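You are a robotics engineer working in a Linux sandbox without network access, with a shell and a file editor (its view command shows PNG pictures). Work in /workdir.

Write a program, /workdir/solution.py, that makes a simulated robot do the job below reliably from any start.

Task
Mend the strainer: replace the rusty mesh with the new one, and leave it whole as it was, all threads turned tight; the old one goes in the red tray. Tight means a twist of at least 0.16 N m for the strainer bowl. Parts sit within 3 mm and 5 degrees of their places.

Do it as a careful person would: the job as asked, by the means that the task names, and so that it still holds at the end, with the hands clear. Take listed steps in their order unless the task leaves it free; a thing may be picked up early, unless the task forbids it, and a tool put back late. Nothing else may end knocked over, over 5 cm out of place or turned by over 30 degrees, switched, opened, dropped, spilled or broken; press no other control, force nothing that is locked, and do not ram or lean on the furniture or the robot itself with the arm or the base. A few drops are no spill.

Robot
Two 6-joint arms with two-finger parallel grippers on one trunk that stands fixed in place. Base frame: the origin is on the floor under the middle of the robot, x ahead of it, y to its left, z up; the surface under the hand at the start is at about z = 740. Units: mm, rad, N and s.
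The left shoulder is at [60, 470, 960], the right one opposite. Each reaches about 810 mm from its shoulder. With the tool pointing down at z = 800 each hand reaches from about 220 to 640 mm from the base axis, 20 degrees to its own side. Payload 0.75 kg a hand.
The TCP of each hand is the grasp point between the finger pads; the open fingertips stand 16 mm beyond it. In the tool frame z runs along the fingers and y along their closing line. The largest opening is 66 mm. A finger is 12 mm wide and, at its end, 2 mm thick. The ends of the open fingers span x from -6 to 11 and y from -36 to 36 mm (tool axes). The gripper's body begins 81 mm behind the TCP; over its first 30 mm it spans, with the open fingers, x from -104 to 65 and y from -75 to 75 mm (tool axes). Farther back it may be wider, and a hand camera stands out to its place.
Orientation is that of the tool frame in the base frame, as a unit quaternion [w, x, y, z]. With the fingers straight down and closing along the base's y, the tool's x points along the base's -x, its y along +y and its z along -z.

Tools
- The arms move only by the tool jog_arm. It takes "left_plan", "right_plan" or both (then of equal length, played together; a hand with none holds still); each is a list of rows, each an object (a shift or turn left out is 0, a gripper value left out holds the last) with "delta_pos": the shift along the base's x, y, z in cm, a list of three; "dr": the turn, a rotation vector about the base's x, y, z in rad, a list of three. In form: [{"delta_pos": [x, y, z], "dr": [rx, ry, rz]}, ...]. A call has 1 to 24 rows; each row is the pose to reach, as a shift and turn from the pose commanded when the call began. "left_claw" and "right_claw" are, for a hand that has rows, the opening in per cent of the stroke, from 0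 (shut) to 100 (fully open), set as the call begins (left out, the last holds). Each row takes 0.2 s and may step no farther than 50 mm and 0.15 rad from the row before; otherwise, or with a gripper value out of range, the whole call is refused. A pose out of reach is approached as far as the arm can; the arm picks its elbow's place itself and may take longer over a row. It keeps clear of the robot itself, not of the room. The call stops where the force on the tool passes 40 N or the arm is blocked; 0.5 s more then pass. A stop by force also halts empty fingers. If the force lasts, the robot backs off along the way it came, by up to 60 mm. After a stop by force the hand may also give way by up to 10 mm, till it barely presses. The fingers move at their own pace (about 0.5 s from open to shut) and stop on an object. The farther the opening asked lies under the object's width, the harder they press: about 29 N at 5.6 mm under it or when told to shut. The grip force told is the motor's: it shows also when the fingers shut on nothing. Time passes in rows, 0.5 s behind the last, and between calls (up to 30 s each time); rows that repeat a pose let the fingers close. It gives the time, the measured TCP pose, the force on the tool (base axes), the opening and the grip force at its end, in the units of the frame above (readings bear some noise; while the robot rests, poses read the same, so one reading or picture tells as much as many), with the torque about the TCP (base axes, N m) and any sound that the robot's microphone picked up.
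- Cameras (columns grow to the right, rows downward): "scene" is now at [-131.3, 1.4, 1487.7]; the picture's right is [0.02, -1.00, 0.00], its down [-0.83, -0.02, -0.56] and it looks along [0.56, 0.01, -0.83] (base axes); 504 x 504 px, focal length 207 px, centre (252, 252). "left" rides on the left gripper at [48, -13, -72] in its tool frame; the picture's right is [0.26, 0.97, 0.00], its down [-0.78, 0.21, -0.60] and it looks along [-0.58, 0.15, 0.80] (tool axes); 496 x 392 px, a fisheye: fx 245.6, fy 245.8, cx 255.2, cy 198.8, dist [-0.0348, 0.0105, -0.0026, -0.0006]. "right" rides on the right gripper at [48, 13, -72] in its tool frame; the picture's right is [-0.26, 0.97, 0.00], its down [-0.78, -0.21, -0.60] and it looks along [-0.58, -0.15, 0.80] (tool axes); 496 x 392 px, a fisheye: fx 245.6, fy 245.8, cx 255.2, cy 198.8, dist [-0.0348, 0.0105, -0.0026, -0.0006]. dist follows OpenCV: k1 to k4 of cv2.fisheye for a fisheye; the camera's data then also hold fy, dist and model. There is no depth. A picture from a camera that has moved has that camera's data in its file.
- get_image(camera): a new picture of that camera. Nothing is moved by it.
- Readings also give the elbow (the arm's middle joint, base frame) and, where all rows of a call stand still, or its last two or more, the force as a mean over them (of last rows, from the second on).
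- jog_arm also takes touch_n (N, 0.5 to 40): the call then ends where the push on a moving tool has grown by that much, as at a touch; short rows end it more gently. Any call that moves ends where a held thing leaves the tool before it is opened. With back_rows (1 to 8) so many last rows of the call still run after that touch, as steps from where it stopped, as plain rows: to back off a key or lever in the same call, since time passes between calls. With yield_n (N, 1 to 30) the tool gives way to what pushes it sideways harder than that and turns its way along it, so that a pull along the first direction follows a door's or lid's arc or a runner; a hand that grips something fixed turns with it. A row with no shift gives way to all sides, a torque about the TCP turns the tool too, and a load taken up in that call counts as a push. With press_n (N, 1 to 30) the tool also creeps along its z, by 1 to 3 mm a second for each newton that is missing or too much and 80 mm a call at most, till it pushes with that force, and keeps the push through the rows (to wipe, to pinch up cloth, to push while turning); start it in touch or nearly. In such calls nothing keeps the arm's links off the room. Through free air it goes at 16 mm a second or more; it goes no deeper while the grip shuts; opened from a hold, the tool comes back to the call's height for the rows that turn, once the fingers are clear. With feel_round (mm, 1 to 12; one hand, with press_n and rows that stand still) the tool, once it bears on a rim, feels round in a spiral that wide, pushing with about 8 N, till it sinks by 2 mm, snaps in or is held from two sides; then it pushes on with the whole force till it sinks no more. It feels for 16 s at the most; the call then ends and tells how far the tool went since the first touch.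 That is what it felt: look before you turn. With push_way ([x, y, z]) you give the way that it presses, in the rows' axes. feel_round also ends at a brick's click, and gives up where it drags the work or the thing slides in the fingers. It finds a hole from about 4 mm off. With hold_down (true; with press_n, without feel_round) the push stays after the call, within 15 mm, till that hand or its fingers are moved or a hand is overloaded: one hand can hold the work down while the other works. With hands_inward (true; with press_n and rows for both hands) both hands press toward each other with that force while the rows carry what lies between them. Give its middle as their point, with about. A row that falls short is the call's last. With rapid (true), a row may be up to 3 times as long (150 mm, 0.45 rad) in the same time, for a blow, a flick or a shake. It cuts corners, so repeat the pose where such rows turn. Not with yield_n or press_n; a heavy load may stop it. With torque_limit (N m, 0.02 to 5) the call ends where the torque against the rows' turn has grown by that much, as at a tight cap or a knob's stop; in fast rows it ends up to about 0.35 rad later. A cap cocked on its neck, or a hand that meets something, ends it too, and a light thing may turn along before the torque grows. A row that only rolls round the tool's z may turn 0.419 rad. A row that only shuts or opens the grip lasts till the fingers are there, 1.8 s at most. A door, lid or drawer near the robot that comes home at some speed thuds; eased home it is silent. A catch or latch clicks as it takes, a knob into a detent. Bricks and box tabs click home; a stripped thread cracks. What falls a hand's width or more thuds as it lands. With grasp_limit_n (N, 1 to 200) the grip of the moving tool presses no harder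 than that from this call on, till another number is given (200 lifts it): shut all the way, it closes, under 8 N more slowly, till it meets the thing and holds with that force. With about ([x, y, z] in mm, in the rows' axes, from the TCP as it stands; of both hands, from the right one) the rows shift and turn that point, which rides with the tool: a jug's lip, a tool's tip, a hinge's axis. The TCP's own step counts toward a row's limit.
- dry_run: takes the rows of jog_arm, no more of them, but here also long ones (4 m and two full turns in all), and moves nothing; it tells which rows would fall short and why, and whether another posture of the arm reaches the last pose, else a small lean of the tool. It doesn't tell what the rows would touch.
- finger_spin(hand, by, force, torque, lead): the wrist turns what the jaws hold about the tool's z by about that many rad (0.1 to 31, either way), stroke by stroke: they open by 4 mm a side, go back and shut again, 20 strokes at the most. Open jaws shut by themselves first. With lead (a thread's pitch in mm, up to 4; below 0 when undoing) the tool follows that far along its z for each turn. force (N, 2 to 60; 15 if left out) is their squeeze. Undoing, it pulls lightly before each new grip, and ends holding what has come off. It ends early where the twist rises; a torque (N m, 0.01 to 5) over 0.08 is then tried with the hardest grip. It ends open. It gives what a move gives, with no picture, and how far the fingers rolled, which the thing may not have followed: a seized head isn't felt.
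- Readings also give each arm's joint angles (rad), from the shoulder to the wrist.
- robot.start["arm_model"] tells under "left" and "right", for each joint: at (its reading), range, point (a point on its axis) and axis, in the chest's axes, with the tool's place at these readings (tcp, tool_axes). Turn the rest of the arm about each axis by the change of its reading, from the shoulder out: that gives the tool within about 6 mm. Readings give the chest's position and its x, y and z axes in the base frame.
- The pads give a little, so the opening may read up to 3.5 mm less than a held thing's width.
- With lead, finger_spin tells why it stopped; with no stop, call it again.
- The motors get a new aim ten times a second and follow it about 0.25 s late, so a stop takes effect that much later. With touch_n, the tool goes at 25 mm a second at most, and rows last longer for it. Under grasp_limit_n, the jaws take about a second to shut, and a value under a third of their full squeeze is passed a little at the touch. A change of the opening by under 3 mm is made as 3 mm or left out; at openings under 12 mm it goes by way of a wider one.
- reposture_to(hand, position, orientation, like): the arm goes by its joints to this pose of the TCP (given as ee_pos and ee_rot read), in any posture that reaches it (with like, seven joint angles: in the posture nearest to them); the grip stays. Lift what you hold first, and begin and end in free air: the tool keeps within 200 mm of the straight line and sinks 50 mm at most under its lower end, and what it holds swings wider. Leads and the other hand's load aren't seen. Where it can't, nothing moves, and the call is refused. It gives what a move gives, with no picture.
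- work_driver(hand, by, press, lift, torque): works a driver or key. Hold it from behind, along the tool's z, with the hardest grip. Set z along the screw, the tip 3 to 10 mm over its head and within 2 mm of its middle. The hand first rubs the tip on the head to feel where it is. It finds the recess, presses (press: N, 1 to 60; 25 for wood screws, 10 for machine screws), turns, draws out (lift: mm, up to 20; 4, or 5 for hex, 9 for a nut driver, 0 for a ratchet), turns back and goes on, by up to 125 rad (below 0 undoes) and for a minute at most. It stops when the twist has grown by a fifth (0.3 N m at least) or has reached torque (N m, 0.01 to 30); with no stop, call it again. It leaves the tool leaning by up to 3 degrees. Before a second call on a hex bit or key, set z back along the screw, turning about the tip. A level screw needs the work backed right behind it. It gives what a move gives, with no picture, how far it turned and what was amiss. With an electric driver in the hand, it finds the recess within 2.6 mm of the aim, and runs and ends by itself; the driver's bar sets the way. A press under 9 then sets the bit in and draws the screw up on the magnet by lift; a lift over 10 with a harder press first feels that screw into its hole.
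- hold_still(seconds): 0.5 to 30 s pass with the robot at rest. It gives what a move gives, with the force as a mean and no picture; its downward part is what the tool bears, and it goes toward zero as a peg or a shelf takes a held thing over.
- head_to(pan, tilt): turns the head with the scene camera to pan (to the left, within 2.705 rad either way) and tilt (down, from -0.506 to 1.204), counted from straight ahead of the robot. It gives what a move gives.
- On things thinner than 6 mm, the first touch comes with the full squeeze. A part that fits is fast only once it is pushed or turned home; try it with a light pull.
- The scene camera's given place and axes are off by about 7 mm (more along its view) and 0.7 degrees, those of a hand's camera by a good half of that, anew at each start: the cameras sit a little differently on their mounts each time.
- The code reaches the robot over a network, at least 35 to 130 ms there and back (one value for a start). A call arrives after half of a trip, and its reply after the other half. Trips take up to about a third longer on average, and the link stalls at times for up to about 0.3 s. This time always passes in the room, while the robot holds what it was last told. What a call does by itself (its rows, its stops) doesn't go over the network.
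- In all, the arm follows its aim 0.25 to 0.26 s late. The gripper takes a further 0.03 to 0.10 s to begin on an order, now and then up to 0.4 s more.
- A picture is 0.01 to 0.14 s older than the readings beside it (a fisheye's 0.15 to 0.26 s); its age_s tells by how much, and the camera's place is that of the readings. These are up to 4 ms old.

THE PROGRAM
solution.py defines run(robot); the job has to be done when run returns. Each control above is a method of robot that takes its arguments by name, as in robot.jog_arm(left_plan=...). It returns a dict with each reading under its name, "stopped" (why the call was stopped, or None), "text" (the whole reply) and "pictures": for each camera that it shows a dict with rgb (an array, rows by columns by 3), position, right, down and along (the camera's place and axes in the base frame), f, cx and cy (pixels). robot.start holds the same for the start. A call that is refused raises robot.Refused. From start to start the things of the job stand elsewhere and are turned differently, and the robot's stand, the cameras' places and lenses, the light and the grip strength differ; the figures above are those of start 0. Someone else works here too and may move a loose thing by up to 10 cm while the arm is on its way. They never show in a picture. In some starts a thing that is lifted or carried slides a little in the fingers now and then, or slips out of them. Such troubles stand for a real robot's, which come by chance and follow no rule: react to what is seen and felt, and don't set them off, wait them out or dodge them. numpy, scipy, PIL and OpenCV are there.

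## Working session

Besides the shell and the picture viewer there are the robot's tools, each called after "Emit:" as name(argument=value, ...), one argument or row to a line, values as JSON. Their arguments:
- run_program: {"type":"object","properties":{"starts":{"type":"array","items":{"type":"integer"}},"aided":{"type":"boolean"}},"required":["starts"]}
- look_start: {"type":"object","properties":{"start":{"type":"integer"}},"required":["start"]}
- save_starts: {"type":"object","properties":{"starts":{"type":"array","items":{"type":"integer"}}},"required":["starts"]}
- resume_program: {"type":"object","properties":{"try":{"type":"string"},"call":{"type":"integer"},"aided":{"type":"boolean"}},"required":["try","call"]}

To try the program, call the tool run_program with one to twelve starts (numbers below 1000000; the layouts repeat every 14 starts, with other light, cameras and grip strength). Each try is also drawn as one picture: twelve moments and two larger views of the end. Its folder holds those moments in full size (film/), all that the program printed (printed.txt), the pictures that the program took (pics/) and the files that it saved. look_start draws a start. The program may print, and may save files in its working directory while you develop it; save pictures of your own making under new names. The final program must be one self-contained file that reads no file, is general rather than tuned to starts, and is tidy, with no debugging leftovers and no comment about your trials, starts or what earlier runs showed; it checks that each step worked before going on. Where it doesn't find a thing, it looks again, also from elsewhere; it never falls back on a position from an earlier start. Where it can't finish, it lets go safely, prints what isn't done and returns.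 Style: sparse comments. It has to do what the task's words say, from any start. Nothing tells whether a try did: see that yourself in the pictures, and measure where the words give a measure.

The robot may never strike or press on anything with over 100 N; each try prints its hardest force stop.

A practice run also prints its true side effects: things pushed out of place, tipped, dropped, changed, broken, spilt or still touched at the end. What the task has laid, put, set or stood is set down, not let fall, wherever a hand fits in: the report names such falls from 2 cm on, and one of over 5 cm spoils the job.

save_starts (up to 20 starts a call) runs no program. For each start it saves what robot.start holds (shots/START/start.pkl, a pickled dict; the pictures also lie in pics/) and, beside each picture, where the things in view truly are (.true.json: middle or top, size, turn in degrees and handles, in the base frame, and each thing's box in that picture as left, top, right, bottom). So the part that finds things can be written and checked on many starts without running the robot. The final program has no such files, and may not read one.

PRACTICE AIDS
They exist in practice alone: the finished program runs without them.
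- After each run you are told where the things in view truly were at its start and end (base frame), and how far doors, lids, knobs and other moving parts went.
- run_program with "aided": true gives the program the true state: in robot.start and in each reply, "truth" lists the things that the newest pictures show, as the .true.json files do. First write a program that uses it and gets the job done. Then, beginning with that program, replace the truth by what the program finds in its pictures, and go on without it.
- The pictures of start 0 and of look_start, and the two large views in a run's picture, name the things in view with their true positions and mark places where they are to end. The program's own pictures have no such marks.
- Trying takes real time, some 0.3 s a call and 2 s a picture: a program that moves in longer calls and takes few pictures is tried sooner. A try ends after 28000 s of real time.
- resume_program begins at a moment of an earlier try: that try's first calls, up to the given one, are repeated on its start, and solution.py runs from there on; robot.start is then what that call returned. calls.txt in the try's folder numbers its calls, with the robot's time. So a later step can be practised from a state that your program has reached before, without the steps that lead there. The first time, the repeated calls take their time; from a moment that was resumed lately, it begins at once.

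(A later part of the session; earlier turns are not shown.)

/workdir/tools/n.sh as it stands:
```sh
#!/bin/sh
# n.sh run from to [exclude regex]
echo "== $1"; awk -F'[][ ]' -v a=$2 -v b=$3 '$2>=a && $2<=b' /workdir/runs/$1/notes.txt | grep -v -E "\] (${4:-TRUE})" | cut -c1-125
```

```bash
cd /workdir && wc -l src/*.py && tools/n.sh 061_start401 60 112
```

```text
    83 src/10_geometry.py
   489 src/20_vision.py
   136 src/30_shapes.py
   296 src/40_arm.py
   309 src/50_bench.py
   290 src/60_hands.py
   428 src/70_job.py
    61 src/dev_base.py
    81 src/dev_proxy.py
     1 src/none.py
    23 src/x1.py
    12 src/x10.py
     9 src/x11.py
    16 src/x2.py
    24 src/x3.py
    19 src/x4.py
    14 src/x5.py
     7 src/x6.py
     6 src/x7.py
     2 src/x8.py
     1 src/x9.py
  2307 total
== 061_start401
[60 143s] held [ 32.    0.3 117.7] [-15.7  -0.2 -55.1] 0.639
[60 143s] held [ 32.    0.3 117.8] [-15.7  -0.2 -55.1] 0.641
[60 143s] head [431.5 -42.3 740.2] [-0.1  0.1 57.3] 0.657 0.583
[60 143s] rel cover [ 0.1 -0.  58.5]
[61 145s] pull 3.5 0.205
[62 146s] pull 6 0.19
[63 147s] pull 8.5 0.184
[64 148s] pull 11 0.284
[65 149s] pull 13.5 0.285
[66 151s] !! {'heard': 'pop'}
[66 151s] pull 16 17
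[67 151s] held [ 41.2  -0.4 115.2] [-20.5   0.2 -53.5] 0.663
[67 151s] head [432.  -42.7 738.5] [ 0.1  0.2 57.3] 0.677 0.493
[67 151s] rel cover [-1.3  0.2 76.9]
[68 154s] lifted 7.45
[69 157s] lifted 1.24
[69 157s] park [ 550. -180.  740.] 0 0.75 False
[70 160s] !! {'stopped': 'stopped in row 5 (right hand): the held thing left the tool; the commanded pose is now the measured
[70 160s] >>> While taking off the cover: the right arm was stopped: stopped in row 5 (right hand): the held thing left the t
[73 163s] head [433.6 -41.2 737.3] [-0.8 -0.3 57.3] 0.792 0.723
[73 163s] seated [ 12.1  11.2 -16.2] 0.362 0.289
[76 166s] search cover [ 493.5 -114.6  981.2] [601.8   5.6 767.7] [ 0.4 -0.9  0. ] 0.678
[79 170s] search cover [624.5 -47.9 768.2] [602.4   6.6 766.3] [ 0.4 -0.9  0. ] 0.711
[79 170s] ===== taking off the bowl
[82 175s] head [433.6 -42.2 739.2] [-0.3  0.5 57.3] 0.68 0.648
[82 175s] align [ 3.4 -3.8 -7.7] 0.566
[84 177s] head [432.7 -42.6 738.9] [-0.2  0.7 57.3] 0.686 0.667
[84 177s] align [-0.5  1.6  4.1] 0.5
[88 182s] head [430.1 -43.1 741.5] [ 0.2  0.1 57.3] 0.646 0.613
[88 182s] align [-1.9  0.3  5.6] 0.452
[90 184s] head [429.9 -43.2 742.2] [ 0.3  0.1 57.3] 0.645 0.59
[90 184s] align [0.2 2.3 4.1] 0.336
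[92 186s] head [430.  -43.1 741.9] [ 0.3  0.1 57.3] 0.662 0.61
[92 186s] align [-0.4 -0.2 -1.9] 0.364
[94 188s] gripped 48.2
[95 191s] squeeze 33.1 48.2
[96 192s] squeeze 8 48.8
[97 196s] stroke 5.6 -0.01
[100 201s] head [429.4 -43.9 742.5] [ 0.4  0.3 57.3] 0.649 0.601
[100 201s] align [-1.2 -0.5 -1. ] 0.411
[102 203s] gripped 48.8
[102 203s] squeeze 33 48.8
[103 204s] squeeze 8.6 49.1
[104 208s] stroke 5.58 -0.03
[107 213s] head [430.8 -42.1 740.8] [-0.5 -0.6 57.3] 0.577 0.573
[107 213s] align [-2.4 -2.  -3.1] 1.01
[109 215s] head [430.  -43.4 740.4] [ 0.2  0.  57.3] 0.623 0.579
[109 215s] align [ 0.4  0.5 -0.1] 0.18
[111 217s] gripped 49
[111 217s] squeeze 33.2 49
[112 218s] squeeze 8.8 49.3
```

```bash
cd /workdir && tools/n.sh 061_start401 385 600
```

```text
== 061_start401
[385 565s] screw 18.9 0.32
[386 566s] screw 18.9 0.33
[387 567s] screw 18.9 0.58
[391 572s] >>> The bowl is tight at 0.58 N m.
[391 572s] ===== pressing on the cover
[391 572s] erect cover right 1.07 (0.3 0 0.55)
[395 581s] cover [600.4   4.8 763.3] [ 22.8 -52.5   2.1] 0.73 0.663
[395 581s] align [ -1.4  -1.6 -15.3] 1.31
[397 582s] cover [600.9   4.7 762.6] [ 22.7 -52.5   2.5] 0.734 0.695
[397 582s] align [-0.6 -2.4 -4.6] 0.86
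[399 585s] cover [600.2   3.6 763. ] [ 22.3 -52.7   3.6] 0.637 0.6
[399 585s] align [-0.6 -2.2  6.9] 0.547
[401 587s] cover [599.7   4.2 765. ] [ 22.5 -52.7   2.2] 0.711 0.684
[401 587s] align [3.  2.5 9.2] 1.42
[403 589s] cover [600.2   3.8 763.7] [ 22.5 -52.6   3.1] 0.704 0.667
[403 589s] align [0.9 0.2 1.8] 0.807
[405 590s] cover [600.    3.5 763.2] [ 22.4 -52.6   3.6] 0.646 0.598
[405 590s] align [-0.  -1.6 -1.8] 0.399
[407 592s] cover [599.7   4.1 764.8] [ 22.8 -52.5   2.1] 0.752 0.709
[407 592s] align [-1.6  0.7 -6.5] 0.73
[409 593s] cover [600.    3.9 764.1] [ 22.5 -52.6   2.9] 0.693 0.661
[409 593s] align [ 0.2 -0.   2. ] 0.246
[411 595s] cover [599.4   4.2 765.3] [ 22.7 -52.6   1.8] 0.756 0.711
[411 595s] align [-1.2  1.  -4.5] 0.27
[413 596s] cover [600.2   3.9 764.1] [ 22.4 -52.7   2.9] 0.693 0.661
[413 596s] align [ 0.4 -0.2  2.6] 0.427
[415 598s] cover [600.    3.8 763.5] [ 22.5 -52.6   3. ] 0.704 0.665
[415 598s] align [-0.9 -1.  -3.1] 0.337
[417 599s] cover [600.    4.  763.9] [ 22.3 -52.7   2.9] 0.693 0.655
[417 599s] align [ 0.2 -0.4  0. ] 0.125
[419 601s] gripped 20.2
[420 601s] held [107.4  -0.8  50.6] [-53.9   0.6 -19.4] 0.734
[421 604s] park [ 550. -180.  740.] 0.7 0.75 False
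[424 612s] held [108.   -0.3  57. ] [-53.1   0.2 -21.6] 0.583
[425 614s] down 18 -0.000927
[426 616s] down 9 -0.565
[427 617s] down 0 0.327
[428 618s] down -3 2
[429 620s] down -6 4.45
[433 624s] cover [ 535.5 -192.3  747.4] [-0.6  0.3 57.3] 0.204 0.149
[433 624s] >>> While pressing on the cover: the cover is not where it was.
[438 631s] head [434.  -41.9 738.3] [-0.3 -0.2 57.3] 0.761 0.668
[438 631s] seated [ 12.4  11.2 -18.3] 0.394 0.313
[441 635s] search cover [ 550. -180.  798.] [ 545.4 -204.7  766.6] [0.2 1.  0. ] 0.785
[444 639s] search cover [ 555.2 -147.5  767.2] [ 546.4 -204.2  764.6] [0.2 1.  0. ] 0.708
[444 639s] erect cover right 1.84 (-0.6 0 0)
[447 646s] cover [ 545.6 -205.2  765.4] [ 8.6 56.6  1. ] 0.639 0.563
[447 646s] align [ -3.9  -0.1 -10. ] 0.99
[449 647s] cover [ 539.7 -204.8  776.7] [12.1 55.7 -5.8] 0.801 0.774
[449 647s] align [ 2.2 -0.5 -0.2] 3.69
[451 650s] cover [ 540.7 -210.7  776.6] [11.7 55.9 -4.7] 0.843 0.778
[451 650s] align [-1.8 -9.3 -3.2] 0.512
[453 652s] cover [ 541.9 -218.   777.5] [ 9.6 56.2 -5.3] 0.762 0.659
[453 652s] align [ -2.6 -10.3  -0.8] 1.97
[455 654s] cover [ 543.1 -231.   777.9] [ 7.7 56.5 -5.2] 0.749 0.635
[455 654s] align [ -2.3 -11.6   1.1] 1.73
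[457 655s] cover [ 542.7 -244.7  777.4] [ 6.3 56.7 -4.8] 0.729 0.606
[457 655s] align [ -2.1 -12.5   1.8] 1.7
[459 657s] cover [ 543.6 -260.4  778.7] [ 4.1 56.9 -5.6] 0.77 0.715
[459 657s] align [ -2.1 -13.8   4.5] 2.33
[461 659s] cover [ 545.8 -277.7  781.4] [ 2.1 56.8 -7.1] 0.708 0.539
[461 659s] align [ -1.4 -13.8   2.9] 2.27
[463 661s] cover [ 546.9 -291.6  782.1] [ 0.7 56.8 -7.5] 0.754 0.642
[463 661s] align [ -0.7 -13.9   0.8] 1.66
[465 663s] cover [ 551.4 -304.3  786.2] [-2.2 56.4 -9.9] 0.763 0.645
[465 663s] align [ -0.4 -13.2  -0.4] 2.7
[467 665s] cover [ 557.8 -323.2  790.5] [ -4.4  56.  -11.3] 0.665 0.507
[467 665s] align [  1.6 -18.5   1.3] 2.56
[469 667s] cover [ 557.7 -323.2  790.6] [ -5.5  55.9 -11.1] 0.373 0.0387
[469 667s] >>> While pressing on the cover: the cover is not where it was.
[474 677s] search cover [ 553.3 -266.5  779.1] [ 553.9 -332.   767.5] [0. 1. 0.] 0.747
[477 681s] search cover [ 555.7 -274.1  767.7] [ 552.6 -332.   768.3] [0. 1. 0.] 0.704
[477 681s] erect cover right 1.94 (0 0 0)
[480 688s] cover [ 553.8 -330.9  765.2] [ 1.1 57.3  1.1] 0.65 0.573
[480 688s] align [-1.3 -0.6 -9. ] 1.07
[482 691s] cover [ 552.8 -331.4  767.2] [ 1.  57.3  0.8] 0.628 0.534
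[482 691s] align [-1.7  0.1  1.1] 0.355
[484 692s] cover [ 551.9 -332.2  768.7] [ 1.3 57.3  0.5] 0.657 0.532
[484 692s] align [0.1 0.1 3.6] 0.379
[486 694s] cover [ 551.9 -332.4  768.5] [ 1.5 57.3  0.6] 0.665 0.551
[486 694s] align [1.2 0.6 3.9] 0.538
[488 695s] cover [ 551.5 -332.6  768.4] [ 1.4 57.3  0.8] 0.671 0.555
[488 695s] align [1.5 0.5 0.7] 0.614
[490 697s] cover [ 551.7 -332.7  768.4] [ 1.4 57.3  0.7] 0.666 0.555
[490 697s] align [ 1.5  0.5 -0.4] 0.0445
[492 698s] cover [ 551.8 -332.7  768.4] [ 1.3 57.3  0.6] 0.635 0.519
[492 698s] align [-1.2 -0.8 -3.5] 0.543
[494 699s] cover [ 551.9 -332.6  768.4] [ 1.4 57.3  0.8] 0.646 0.531
[494 699s] align [-2.2 -2.1 -3. ] 0.557
[496 701s] cover [ 551.7 -332.4  768.3] [ 1.3 57.3  0.6] 0.647 0.516
[496 701s] align [-1.4 -0.4 -1.4] 0.231
[498 703s] gripped 20.3
[499 703s] held [114.5   2.7  10.1] [-57.3  -1.5   0.3] 0.659
[500 705s] park [ 370. -220.  740.] -0.9 0.75 True
[503 712s] held [114.2   2.5  11.2] [-57.3  -1.4  -0.2] 0.701
[504 714s] down 18 0.706
[505 716s] down 9 1.03
[506 718s] down 0 1.36
[507 719s] down -3 3.76
[511 725s] cover [ 318.4 -203.   769.2] [ 55.7 -13.4   0.4] 0.674 0.523
[511 725s] erect cover right 2.55 (0.62 0 0)
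[514 729s] cover [ 317.1 -202.2  768. ] [ 55.6 -13.9   0.4] 0.695 0.572
[514 729s] align [-2.2  0.8 -8.9] 0.727
[516 732s] cover [ 317.  -202.6  767.4] [ 55.6 -13.8   1.2] 0.544 0.428
[516 732s] >>> While pressing on the cover: the cover is not where it was.
[521 742s] head [434.6 -41.3 737.4] [-0.9 -0.4 57.3] 0.792 0.728
[521 742s] seated [ 11.3  11.  -14.3] 0.382 0.308
[524 746s] search cover [ 373.4 -216.3  768.4] [ 319.6 -202.2  769.8] [ 1.  -0.2  0. ] 0.732
[527 750s] search cover [ 375.8 -216.4  770.4] [ 319.  -202.4  770.5] [ 1.  -0.2 -0. ] 0.674
[527 750s] erect cover right 2.55 (0.62 0 0)
[530 756s] cover [ 317.1 -202.2  768.2] [ 55.6 -14.    0.4] 0.686 0.578
[530 756s] align [ -3.1  -0.1 -11.4] 0.361
[532 759s] cover [ 316.4 -202.1  768.7] [ 55.5 -14.1   0. ] 0.563 0.421
[532 759s] >>> While pressing on the cover: the cover is not where it was.
[537 769s] head [434.5 -41.5 737.3] [-0.9 -0.4 57.3] 0.801 0.736
[537 769s] seated [  4.9  11.4 -13.9] 0.357 0.252
[540 773s] search cover [ 373.3 -216.3  768.6] [ 369.3 -134.5  766.6] [-0.3 -1.  -0. ] 0.33
[543 776s] search cover [ 340. -230.  740.] [ 422.5 -192.3  766.7] [-1.   0.1 -0. ] 0.211
[546 781s] search cover [ 520. -230.  740.] [ 711.1 -214.2  771.7] [ 0.1  1.  -0. ] 0.258
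[549 786s] search cover [340. -70. 740.] [ 327.6 -335.   765.7] [ 0.3  1.  -0. ] 0.133
[552 790s] search cover [ 340. -400.  740.] [0. 0. 0.] [0. 0. 1.] 0
[555 795s] search cover [520. -70. 740.] [ 375.  -306.7  769.6] [0.3 0.9 0. ] 0.23
[558 800s] search cover [ 520. -400.  740.] [ 383.3 -116.4  773. ] [ 0.1 -1.   0. ] 0.322
[562 807s] search cover [340.  60. 740.] [338.9 -88.3 762. ] [-0.   0.1  1. ] 0.281
[565 811s] search cover [520.  60. 740.] [658.4 -86.1 736.5] [ 0. -0.  1.] 0.169
[568 815s] search cover [340. 230. 740.] [0. 0. 0.] [0. 0. 1.] 0
[571 818s] search cover [520. 230. 740.] [727.  156.1 741. ] [-0.   0.1  1. ] 0.125
[571 818s] >>> While pressing on the cover: the cover is nowhere in sight.
[577 828s] head [434.5 -41.3 736.9] [-0.9 -0.5 57.3] 0.806 0.756
[577 828s] seated [ 12.1   9.9 -12.1] 0.354 0.282
[580 832s] search cover [ 329.1 -175.8  768.6] [ 320.1 -202.4  769.4] [ 1.  -0.2  0. ] 0.79
[583 835s] search cover [ 376.4 -216.6  770.4] [ 319.3 -202.4  770.4] [ 1.  -0.2  0. ] 0.705
[583 835s] erect cover right 2.55 (0.62 0 0)
[586 842s] cover [ 317.2 -202.   768.4] [ 55.6 -14.    0.4] 0.699 0.585
[586 842s] align [ -2.8   0.9 -11. ] 0.401
[588 844s] cover [ 316.2 -202.6  768.6] [ 55.6 -14.    0.1] 0.575 0.444
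[588 844s] >>> While pressing on the cover: the cover is not where it was.
[591 853s] >>> NOT DONE pressing on the cover
```

```bash
cd /workdir && cat src/50_bench.py
```

```text
# ---------------------------------------------------------------- looking and moving about

SEEN, SURE, CERTAIN = 0.45, 0.55, 0.66
NEAREST = 255.0
SLIDE = 22.0


def hand_pose(point, yaw, tilt, axis=Z, tip=TIP):
    R = turn(between(Z, axis)) @ attitude(yaw, tilt)
    return pose(point - R @ tip, R)


def facing(T):
    """The heading toward which the hand at T looks."""
    return bearing(np.cross(T[:3, 1], Z))


def at_height(p, z):
    return np.array([p[0], p[1], z])


def grounded(T):
    return aligned(shifted(T, (TABLE - T[2, 3]) * Z))


def apart(places, p):
    """The level distance of each of the places from p."""
    return np.linalg.norm(places[..., :2] - p[:2], axis=-1)


def in_rectangle(places, T, a, b):
    """Whether places, seen from above, lie in a rectangle of these half sizes about T."""
    return np.all(np.abs((places[..., :2] - T[:2, 3]) @ T[:2, :2]) < [a, b], -1)


class Bench:
    """What is on the table, and the ways to look at it and to move among it."""

    def __init__(self, robot):
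        self.link = Link(robot)
        self.arms = self.right, self.left = Arm(self.link, "right"), Arm(self.link, "left")
        self.cover, self.bowl, self.keeper = cover(), bowl(), keeper()
        self.old, self.new = mesh("rusty mesh"), mesh("new mesh")
        self.parts = [self.old, self.new, self.keeper, self.bowl, self.cover]
        self.stack = [self.old, self.keeper, self.bowl, self.cover]
        self.tray = tray()
        self.H = self.ground = None
        self.misses = 0
        self.surveyed = self.head_lost = self.steadied = False

    def loose_parts(self, but=None):
        """The parts that are known to rest on the table."""
        busy = self.stack + [arm.held for arm in self.arms] + [but]
        return [part for part in self.parts if part.T is not None and not part.lost and part not in busy]

    def obstacles(self, but=None):
        """Upright drums (place, radius, top) round all that stands on the table."""
        if self.H is None:
            return []
        drums = [(self.H[:3, 3], 31, TABLE + head(self.stack).height), (self.H[:3, 3], 60, TABLE + PLATE)]
        for x, y, radius, top in ((54, 30, 42, PLATE), (46, 11, 13, 52), (63, 0, 17, 52)):
            drums += [(place, radius, TABLE + top) for place in apply(self.H, rectangle(x, y, 0))]
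        for thing in [self.tray] + self.loose_parts(but):
            lean = flat(thing.T[:3, 2])
            top = apply(thing.T, on_axis(0, thing.height))[:, 2].max() + lean * thing.radius
            drums += [(apply(thing.T, share * thing.height * Z), thing.radius * (1 + 0.2 * lean), top)
                      for share in ((0.15, 0.5, 0.85) if lean > 0.3 else (0.5,))]
        return drums

    def clearance(self, T, but=None, fingers=FINGERS):
        """The gap between the hand at T and everything else."""
        body = apply(T, HAND)
        points = np.r_[body, apply(T, fingers)]
        gaps = [np.maximum(apart(points, place) - radius, points[:, 2] - top).min()
                for place, radius, top in self.obstacles(but)]
        return min(*gaps, body[:, 2].min() - TABLE, body[:, 1].min() - self.ground.side + 5)

    def hands_apart(self, T):
        """The gap between the right hand at T and the left one, where that holds the head down."""
        if not self.steadied:
            return np.inf
        return np.linalg.norm(apply(T, HAND)[:, None] - apply(self.left.tool, HAND), axis=2).min()

    def way(self, arm, goal):
        """A route to a tool pose over whatever stands between, with room for a held part to slide; or None."""
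        start = arm.tool
        line = np.linspace(start[:3, 3], goal[:3, 3], 20)
        tops = [top for place, radius, top in self.obstacles() if apart(line, place).min() < radius + 110]
        floor = 15 + max(tops + [TABLE + (200 if self.H is None else 62)])
        points = np.r_[HAND, FINGERS]
        if arm.held:
            points = np.r_[points, apply(shifted(arm.grasp, SLIDE * Z), octagon(arm.held.radius, 0))]

        def raised(T):
            return arm.in_reach(shifted(T, max(0, floor - apply(T, points)[:, 2].min()) * Z))

        def plumb(T, yaw):
            return raised(pose(T[:3, 3], attitude(yaw)))

        detour = [plumb(start, facing(start)), plumb(pose(line[10]), arm.outward(line[10])), plumb(goal, facing(goal))]
        for stops in ([], detour):
            path = arm.route([raised(start), *stops, raised(goal), goal], 36)
            if path:
                return path
        return None

    def go(self, arm, goal):
        path = self.way(arm, goal)
        if path is None:
            raise Trouble(f"the {arm.side} arm has no way to {np.round(goal[:3, 3])}")
        arm.follow(path)

    def rest(self, arm):
        place = np.array([arm.shoulder[0] + 300, 0.8 * arm.shoulder[1], TABLE + 250])
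        if np.linalg.norm(arm.tool[:3, 3] - place) > 60:
            self.go(arm, hand_pose(place, arm.outward(place), 0))

    def travel(self, arm, goal):
        if not self.steadied:
            self.rest(self.left if arm is self.right else self.right)
        self.go(arm, goal)

    def scan(self, *things):
        """The scene camera's view, and where it shows these things to stand."""
        for arm in self.arms:
            self.rest(arm)
        for pan, tilt in ((0, 1.0), (-0.3, 0.85), (0.3, 1.15)):
            self.link.call("head_to", pan=pan, tilt=tilt)
            view = View(self.link.picture("scene"))
            fits = [search(view, thing, lambda p: (np.abs(p[:, 0] - 420) < 280) & (np.abs(p[:, 1]) < 600))
                    for thing in things]
            note("survey", *[(fit.p, fit.score) for fit in fits])
            missing = [thing.name for thing, fit in zip(things, fits) if fit.score < SURE]
            if not missing:
                return view, *(grounded(fit.T) for fit in fits)
        raise Trouble(f"the {missing[0]} is nowhere in sight")

    def survey(self):
        """Find the strainer, the tray and the bare table."""
        view, self.H, self.tray.T = self.scan(head(self.stack), self.tray)
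        self.ground = Ground(view, [(self.H[:3, 3], 104), (self.tray.T[:3, 3], self.tray.radius)])
        self.surveyed = True

    def calibrate(self, arm):
        """Learn the hand camera's place and the joints' errors from four views of the strainer."""
        strainer = head(self.stack)
        top = apply(self.H, strainer.height * Z)
        arm.grip(arm.STROKE)
        shots = []
        for swing, tilt, back, up in ((0, 0.1, 130, 25), (0.9, 0.2, 70, 35), (-0.9, 0.2, 70, 35), (0, 0.3, 40, 30)):
            yaw = arm.outward(top) + swing
            self.travel(arm, arm.in_reach(hand_pose(top - back * heading(yaw) + up * Z, yaw, tilt)))
            shots.append((self.link.picture(arm.side), arm.q))
        arm.mount = find_mount([picture for picture, _ in shots], arm.mount, arm.width)
        sightings = []
        for picture, q in shots:
            view = arm.view(picture, q)
            fit = track(view, strainer, self.H, 35, lean=0.06)
            note("view", fit.p, fit.score)
            if fit.score > SURE:
                sightings.append((q, inverse(view.T) @ fit.T))
        if len(sightings) < 3 or arm.calibrate(sightings) > 6:
            self.surveyed = False
            raise Trouble(f"the {arm.side} hand's views of the strainer do not agree")
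        q, seen = sightings[-1]
        found = aligned(arm.tool_at(q) @ arm.mount @ seen)
        error = at_height((self.H - found)[:3, 3], 0)
        arm.offset, self.H = arm.offset + error, shifted(found, error)
        note("calibrated", arm.bias * 1e3, arm.offset, found[:3, 3])

    def see_head(self, view, blockers=()):
        fit = revisit(view, head(self.stack), aligned(self.H), (8, 30, 130), blockers, lean=0.015)
        note("head", fit.p, fit.axis * 57.3, fit.score, fit.weakest)
        self.head_lost = fit.score < SEEN
        if self.head_lost:
            raise Trouble("the strainer is not where it was")
        self.H = fit.T
        return fit.T

    def check_stack(self, view):
        """See the head, and that its topmost part is still on it."""
        whole, short = (revisit(view, head(stack), aligned(self.H), (8,), lean=0.015).score
                        for stack in (self.stack, self.stack[:-1]))
        note("stack", whole, short)
        if short > max(whole + 0.04, 0.6):
            part = self.stack.pop()
            part.T, part.lost = self.H @ pose(part.level * Z), True
            raise Trouble(f"the {part.name} is no longer on the strainer")
        self.see_head(view)

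    def sees_tray(self, view, blockers=()):
        guesses = sweep(view, self.tray, [grounded(self.tray.T)], 35, blockers, view.tint(self.tray), keep=6)
        fit = polish(view, self.tray, guesses, [0.02, 0.02, self.tray.spin, 10, 10, 1], blockers)
        note("tray", fit.p, fit.score, fit.weakest, likeness(view, self.tray, fit.T))
        if fit.score * likeness(view, self.tray, fit.T) > 0.35:
            self.tray.T = fit.T
        return self.tray.T is fit.T

    def see_part(self, view, part):
        """The pose of a part that is on the head or about where it was on the table."""
        if part in self.stack:
            part.T = self.see_head(view) @ pose(part.level * Z)
            return part.T
        fit = revisit(view.of(part), part, aligned(part.T) if part.upright else part.T, (7, 22),
                      lean=0.02 if part.upright else 0.08)
        note(part.name, fit.p, fit.axis * 57.3, fit.score, fit.weakest)
        if fit.weakest < SEEN:
            part.lost = True
            raise Trouble(f"the {part.name} is not where it was")
        part.T = fit.T
        return fit.T

    def see_held(self, arm, view):
        """Measure how the part sits in the fingers."""
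        part, local = arm.held, view.of(arm.held).within(arm.tool)
        if not arm.holds:
            raise Trouble(f"the {part.name} has slipped")
        spread, down = [0.04, 0.04, part.spin, 3, 1.5, 3], -arm.tool[2, :3]

        def fitted(slide, swing, yaw=0.0):
            guess = pose(TIP + slide * down, turn(swing * Y)) @ shifted(arm.grasp, -TIP) @ pose(R=turn(yaw * Z))
            fit = refine(local, part.shape, guess, spread, blur=5)
            fit.score -= 0.02 * bool(slide or swing) + 0.001 * abs(slide)
            return fit

        fits = [fitted(0, 0, yaw) for yaw in part.turns]
        for slides, swings in (((-7, -3, 0, 4), (0, 0.1, -0.1)), (range(-24, 33, 4), (0, 0.1, -0.1, 0.25, -0.25))):
            fits += [fitted(slide, swing) for slide in slides for swing in swings]
            fit = refine(local, part.shape, max(fits, key=SCORE).T, spread, blur=1.3)
            if fit.score > 0.62:
                break
        note("held", fit.p, fit.axis * 57.3, fit.score)
        if fit.score > SURE or fit.score > 0.4 and np.linalg.norm(fit.p - arm.grasp[:3, 3]) < 4:
            arm.grasp = fit.T
        part.T = arm.tool @ arm.grasp
        return part.T

    def look_down(self, post, back, up):
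        """A picture of a place on the table, by the hand on its side."""
        arm = self.left if post[1] > 0 else self.right
        yaw = arm.outward(post)
        tops = [top + 20 for place, radius, top in self.obstacles() if flat(place - post) < radius + back + 110]
        place = np.maximum(post - back * heading(yaw), [NEAREST, self.ground.side + 110, 0])
        arm.grip(arm.STROKE)
        self.travel(arm, arm.in_reach(hand_pose(at_height(place, max(tops + [TABLE + up])), yaw, 0)))
        return arm.look()

    def locate_head(self):
        for back, up in ((90, 200), (150, 220), (30, 240)):
            with contextlib.suppress(Trouble):
                view = self.look_down(self.H[:3, 3], back, up)
                if self.head_lost:
                    fit = search(view, head(self.stack), lambda places: apart(places, self.H[:3, 3]) < 160)
                    note("head search", fit.p, fit.score)
                    self.H = fit.T if fit.score > SURE else self.H
                self.check_stack(view)
                return
        raise Trouble("the strainer is nowhere in sight")

    def spot(self, view, part, post):
        """The part's likeliest pose in a view of the place post, on the table or on the strainer's plate."""
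        others = [(head(self.stack).shape, self.H)] + [(other.shape, other.T) for other in self.loose_parts(part)]
        decoys = [place for place in part.failures if sum(flat(place - other) < 25 for other in part.failures) > 1]

        def on_table(places):
            fit = self.ground.open_at(places, 0.85 * part.radius) & (apart(places, post) < 280)
            for taken in [T[:3, 3] for _, T in others] + decoys:
                fit &= apart(places, taken) > 30
            return fit & (np.min([apart(places, arm.shoulder) for arm in self.arms], 0) < 760)

        def on_plate(places):
            return on_table(places) & in_rectangle(places, self.H, 95, 70)

        fits = []
        for level, allowed in ((0, on_table), (PLATE, on_plate)):
            blockers = [(shape, shifted(T, -level * Z)) for shape, T in others]
            fit = search(view.within(pose(level * Z)), part, allowed, blockers)
            fits.append(Fit(shifted(fit.T, level * Z), fit.score))
        return max(fits, key=SCORE)

    def confirm(self, part, post):
        """The fit of a part near post on which a second, closer look agrees; else an empty fit."""
        for back, up in ((90, 170), (50, 110), (70, 120)):
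            fit = self.spot(self.look_down(post, back, up), part, post)
            note("search", part.name, post, fit.p, fit.axis, fit.score)
            if fit.score < 0.5:
                break
            post, before = apply(fit.T, part.height / 2 * Z), post
            if up < 170 and flat(post - before) < 20 and fit.score > SURE:
                return fit
        return Fit()

    def locate(self, part):
        """Look for a part, first near where it was, then farther and farther off; after a miss, from other places."""
        aside = 60 * bool(self.misses) * heading(2.4 * self.misses)
        posts = [np.array([x, y, TABLE]) + aside for y in (230, 60, -70, -230, -400) for x in (340, 520)]
        if part.T is not None:
            posts = [part.middle + aside] + sorted(posts, key=lambda post: flat(post - part.middle))
        best = Fit()
        for post in posts:
            best = max(best, self.confirm(part, post), key=SCORE)
            if best.score > CERTAIN:
                break
        if best.score < SURE:
            self.misses, part.failures = self.misses + 1, []
            raise Trouble(f"the {part.name} is nowhere in sight")
        part.T, part.lost = best.T, False
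```

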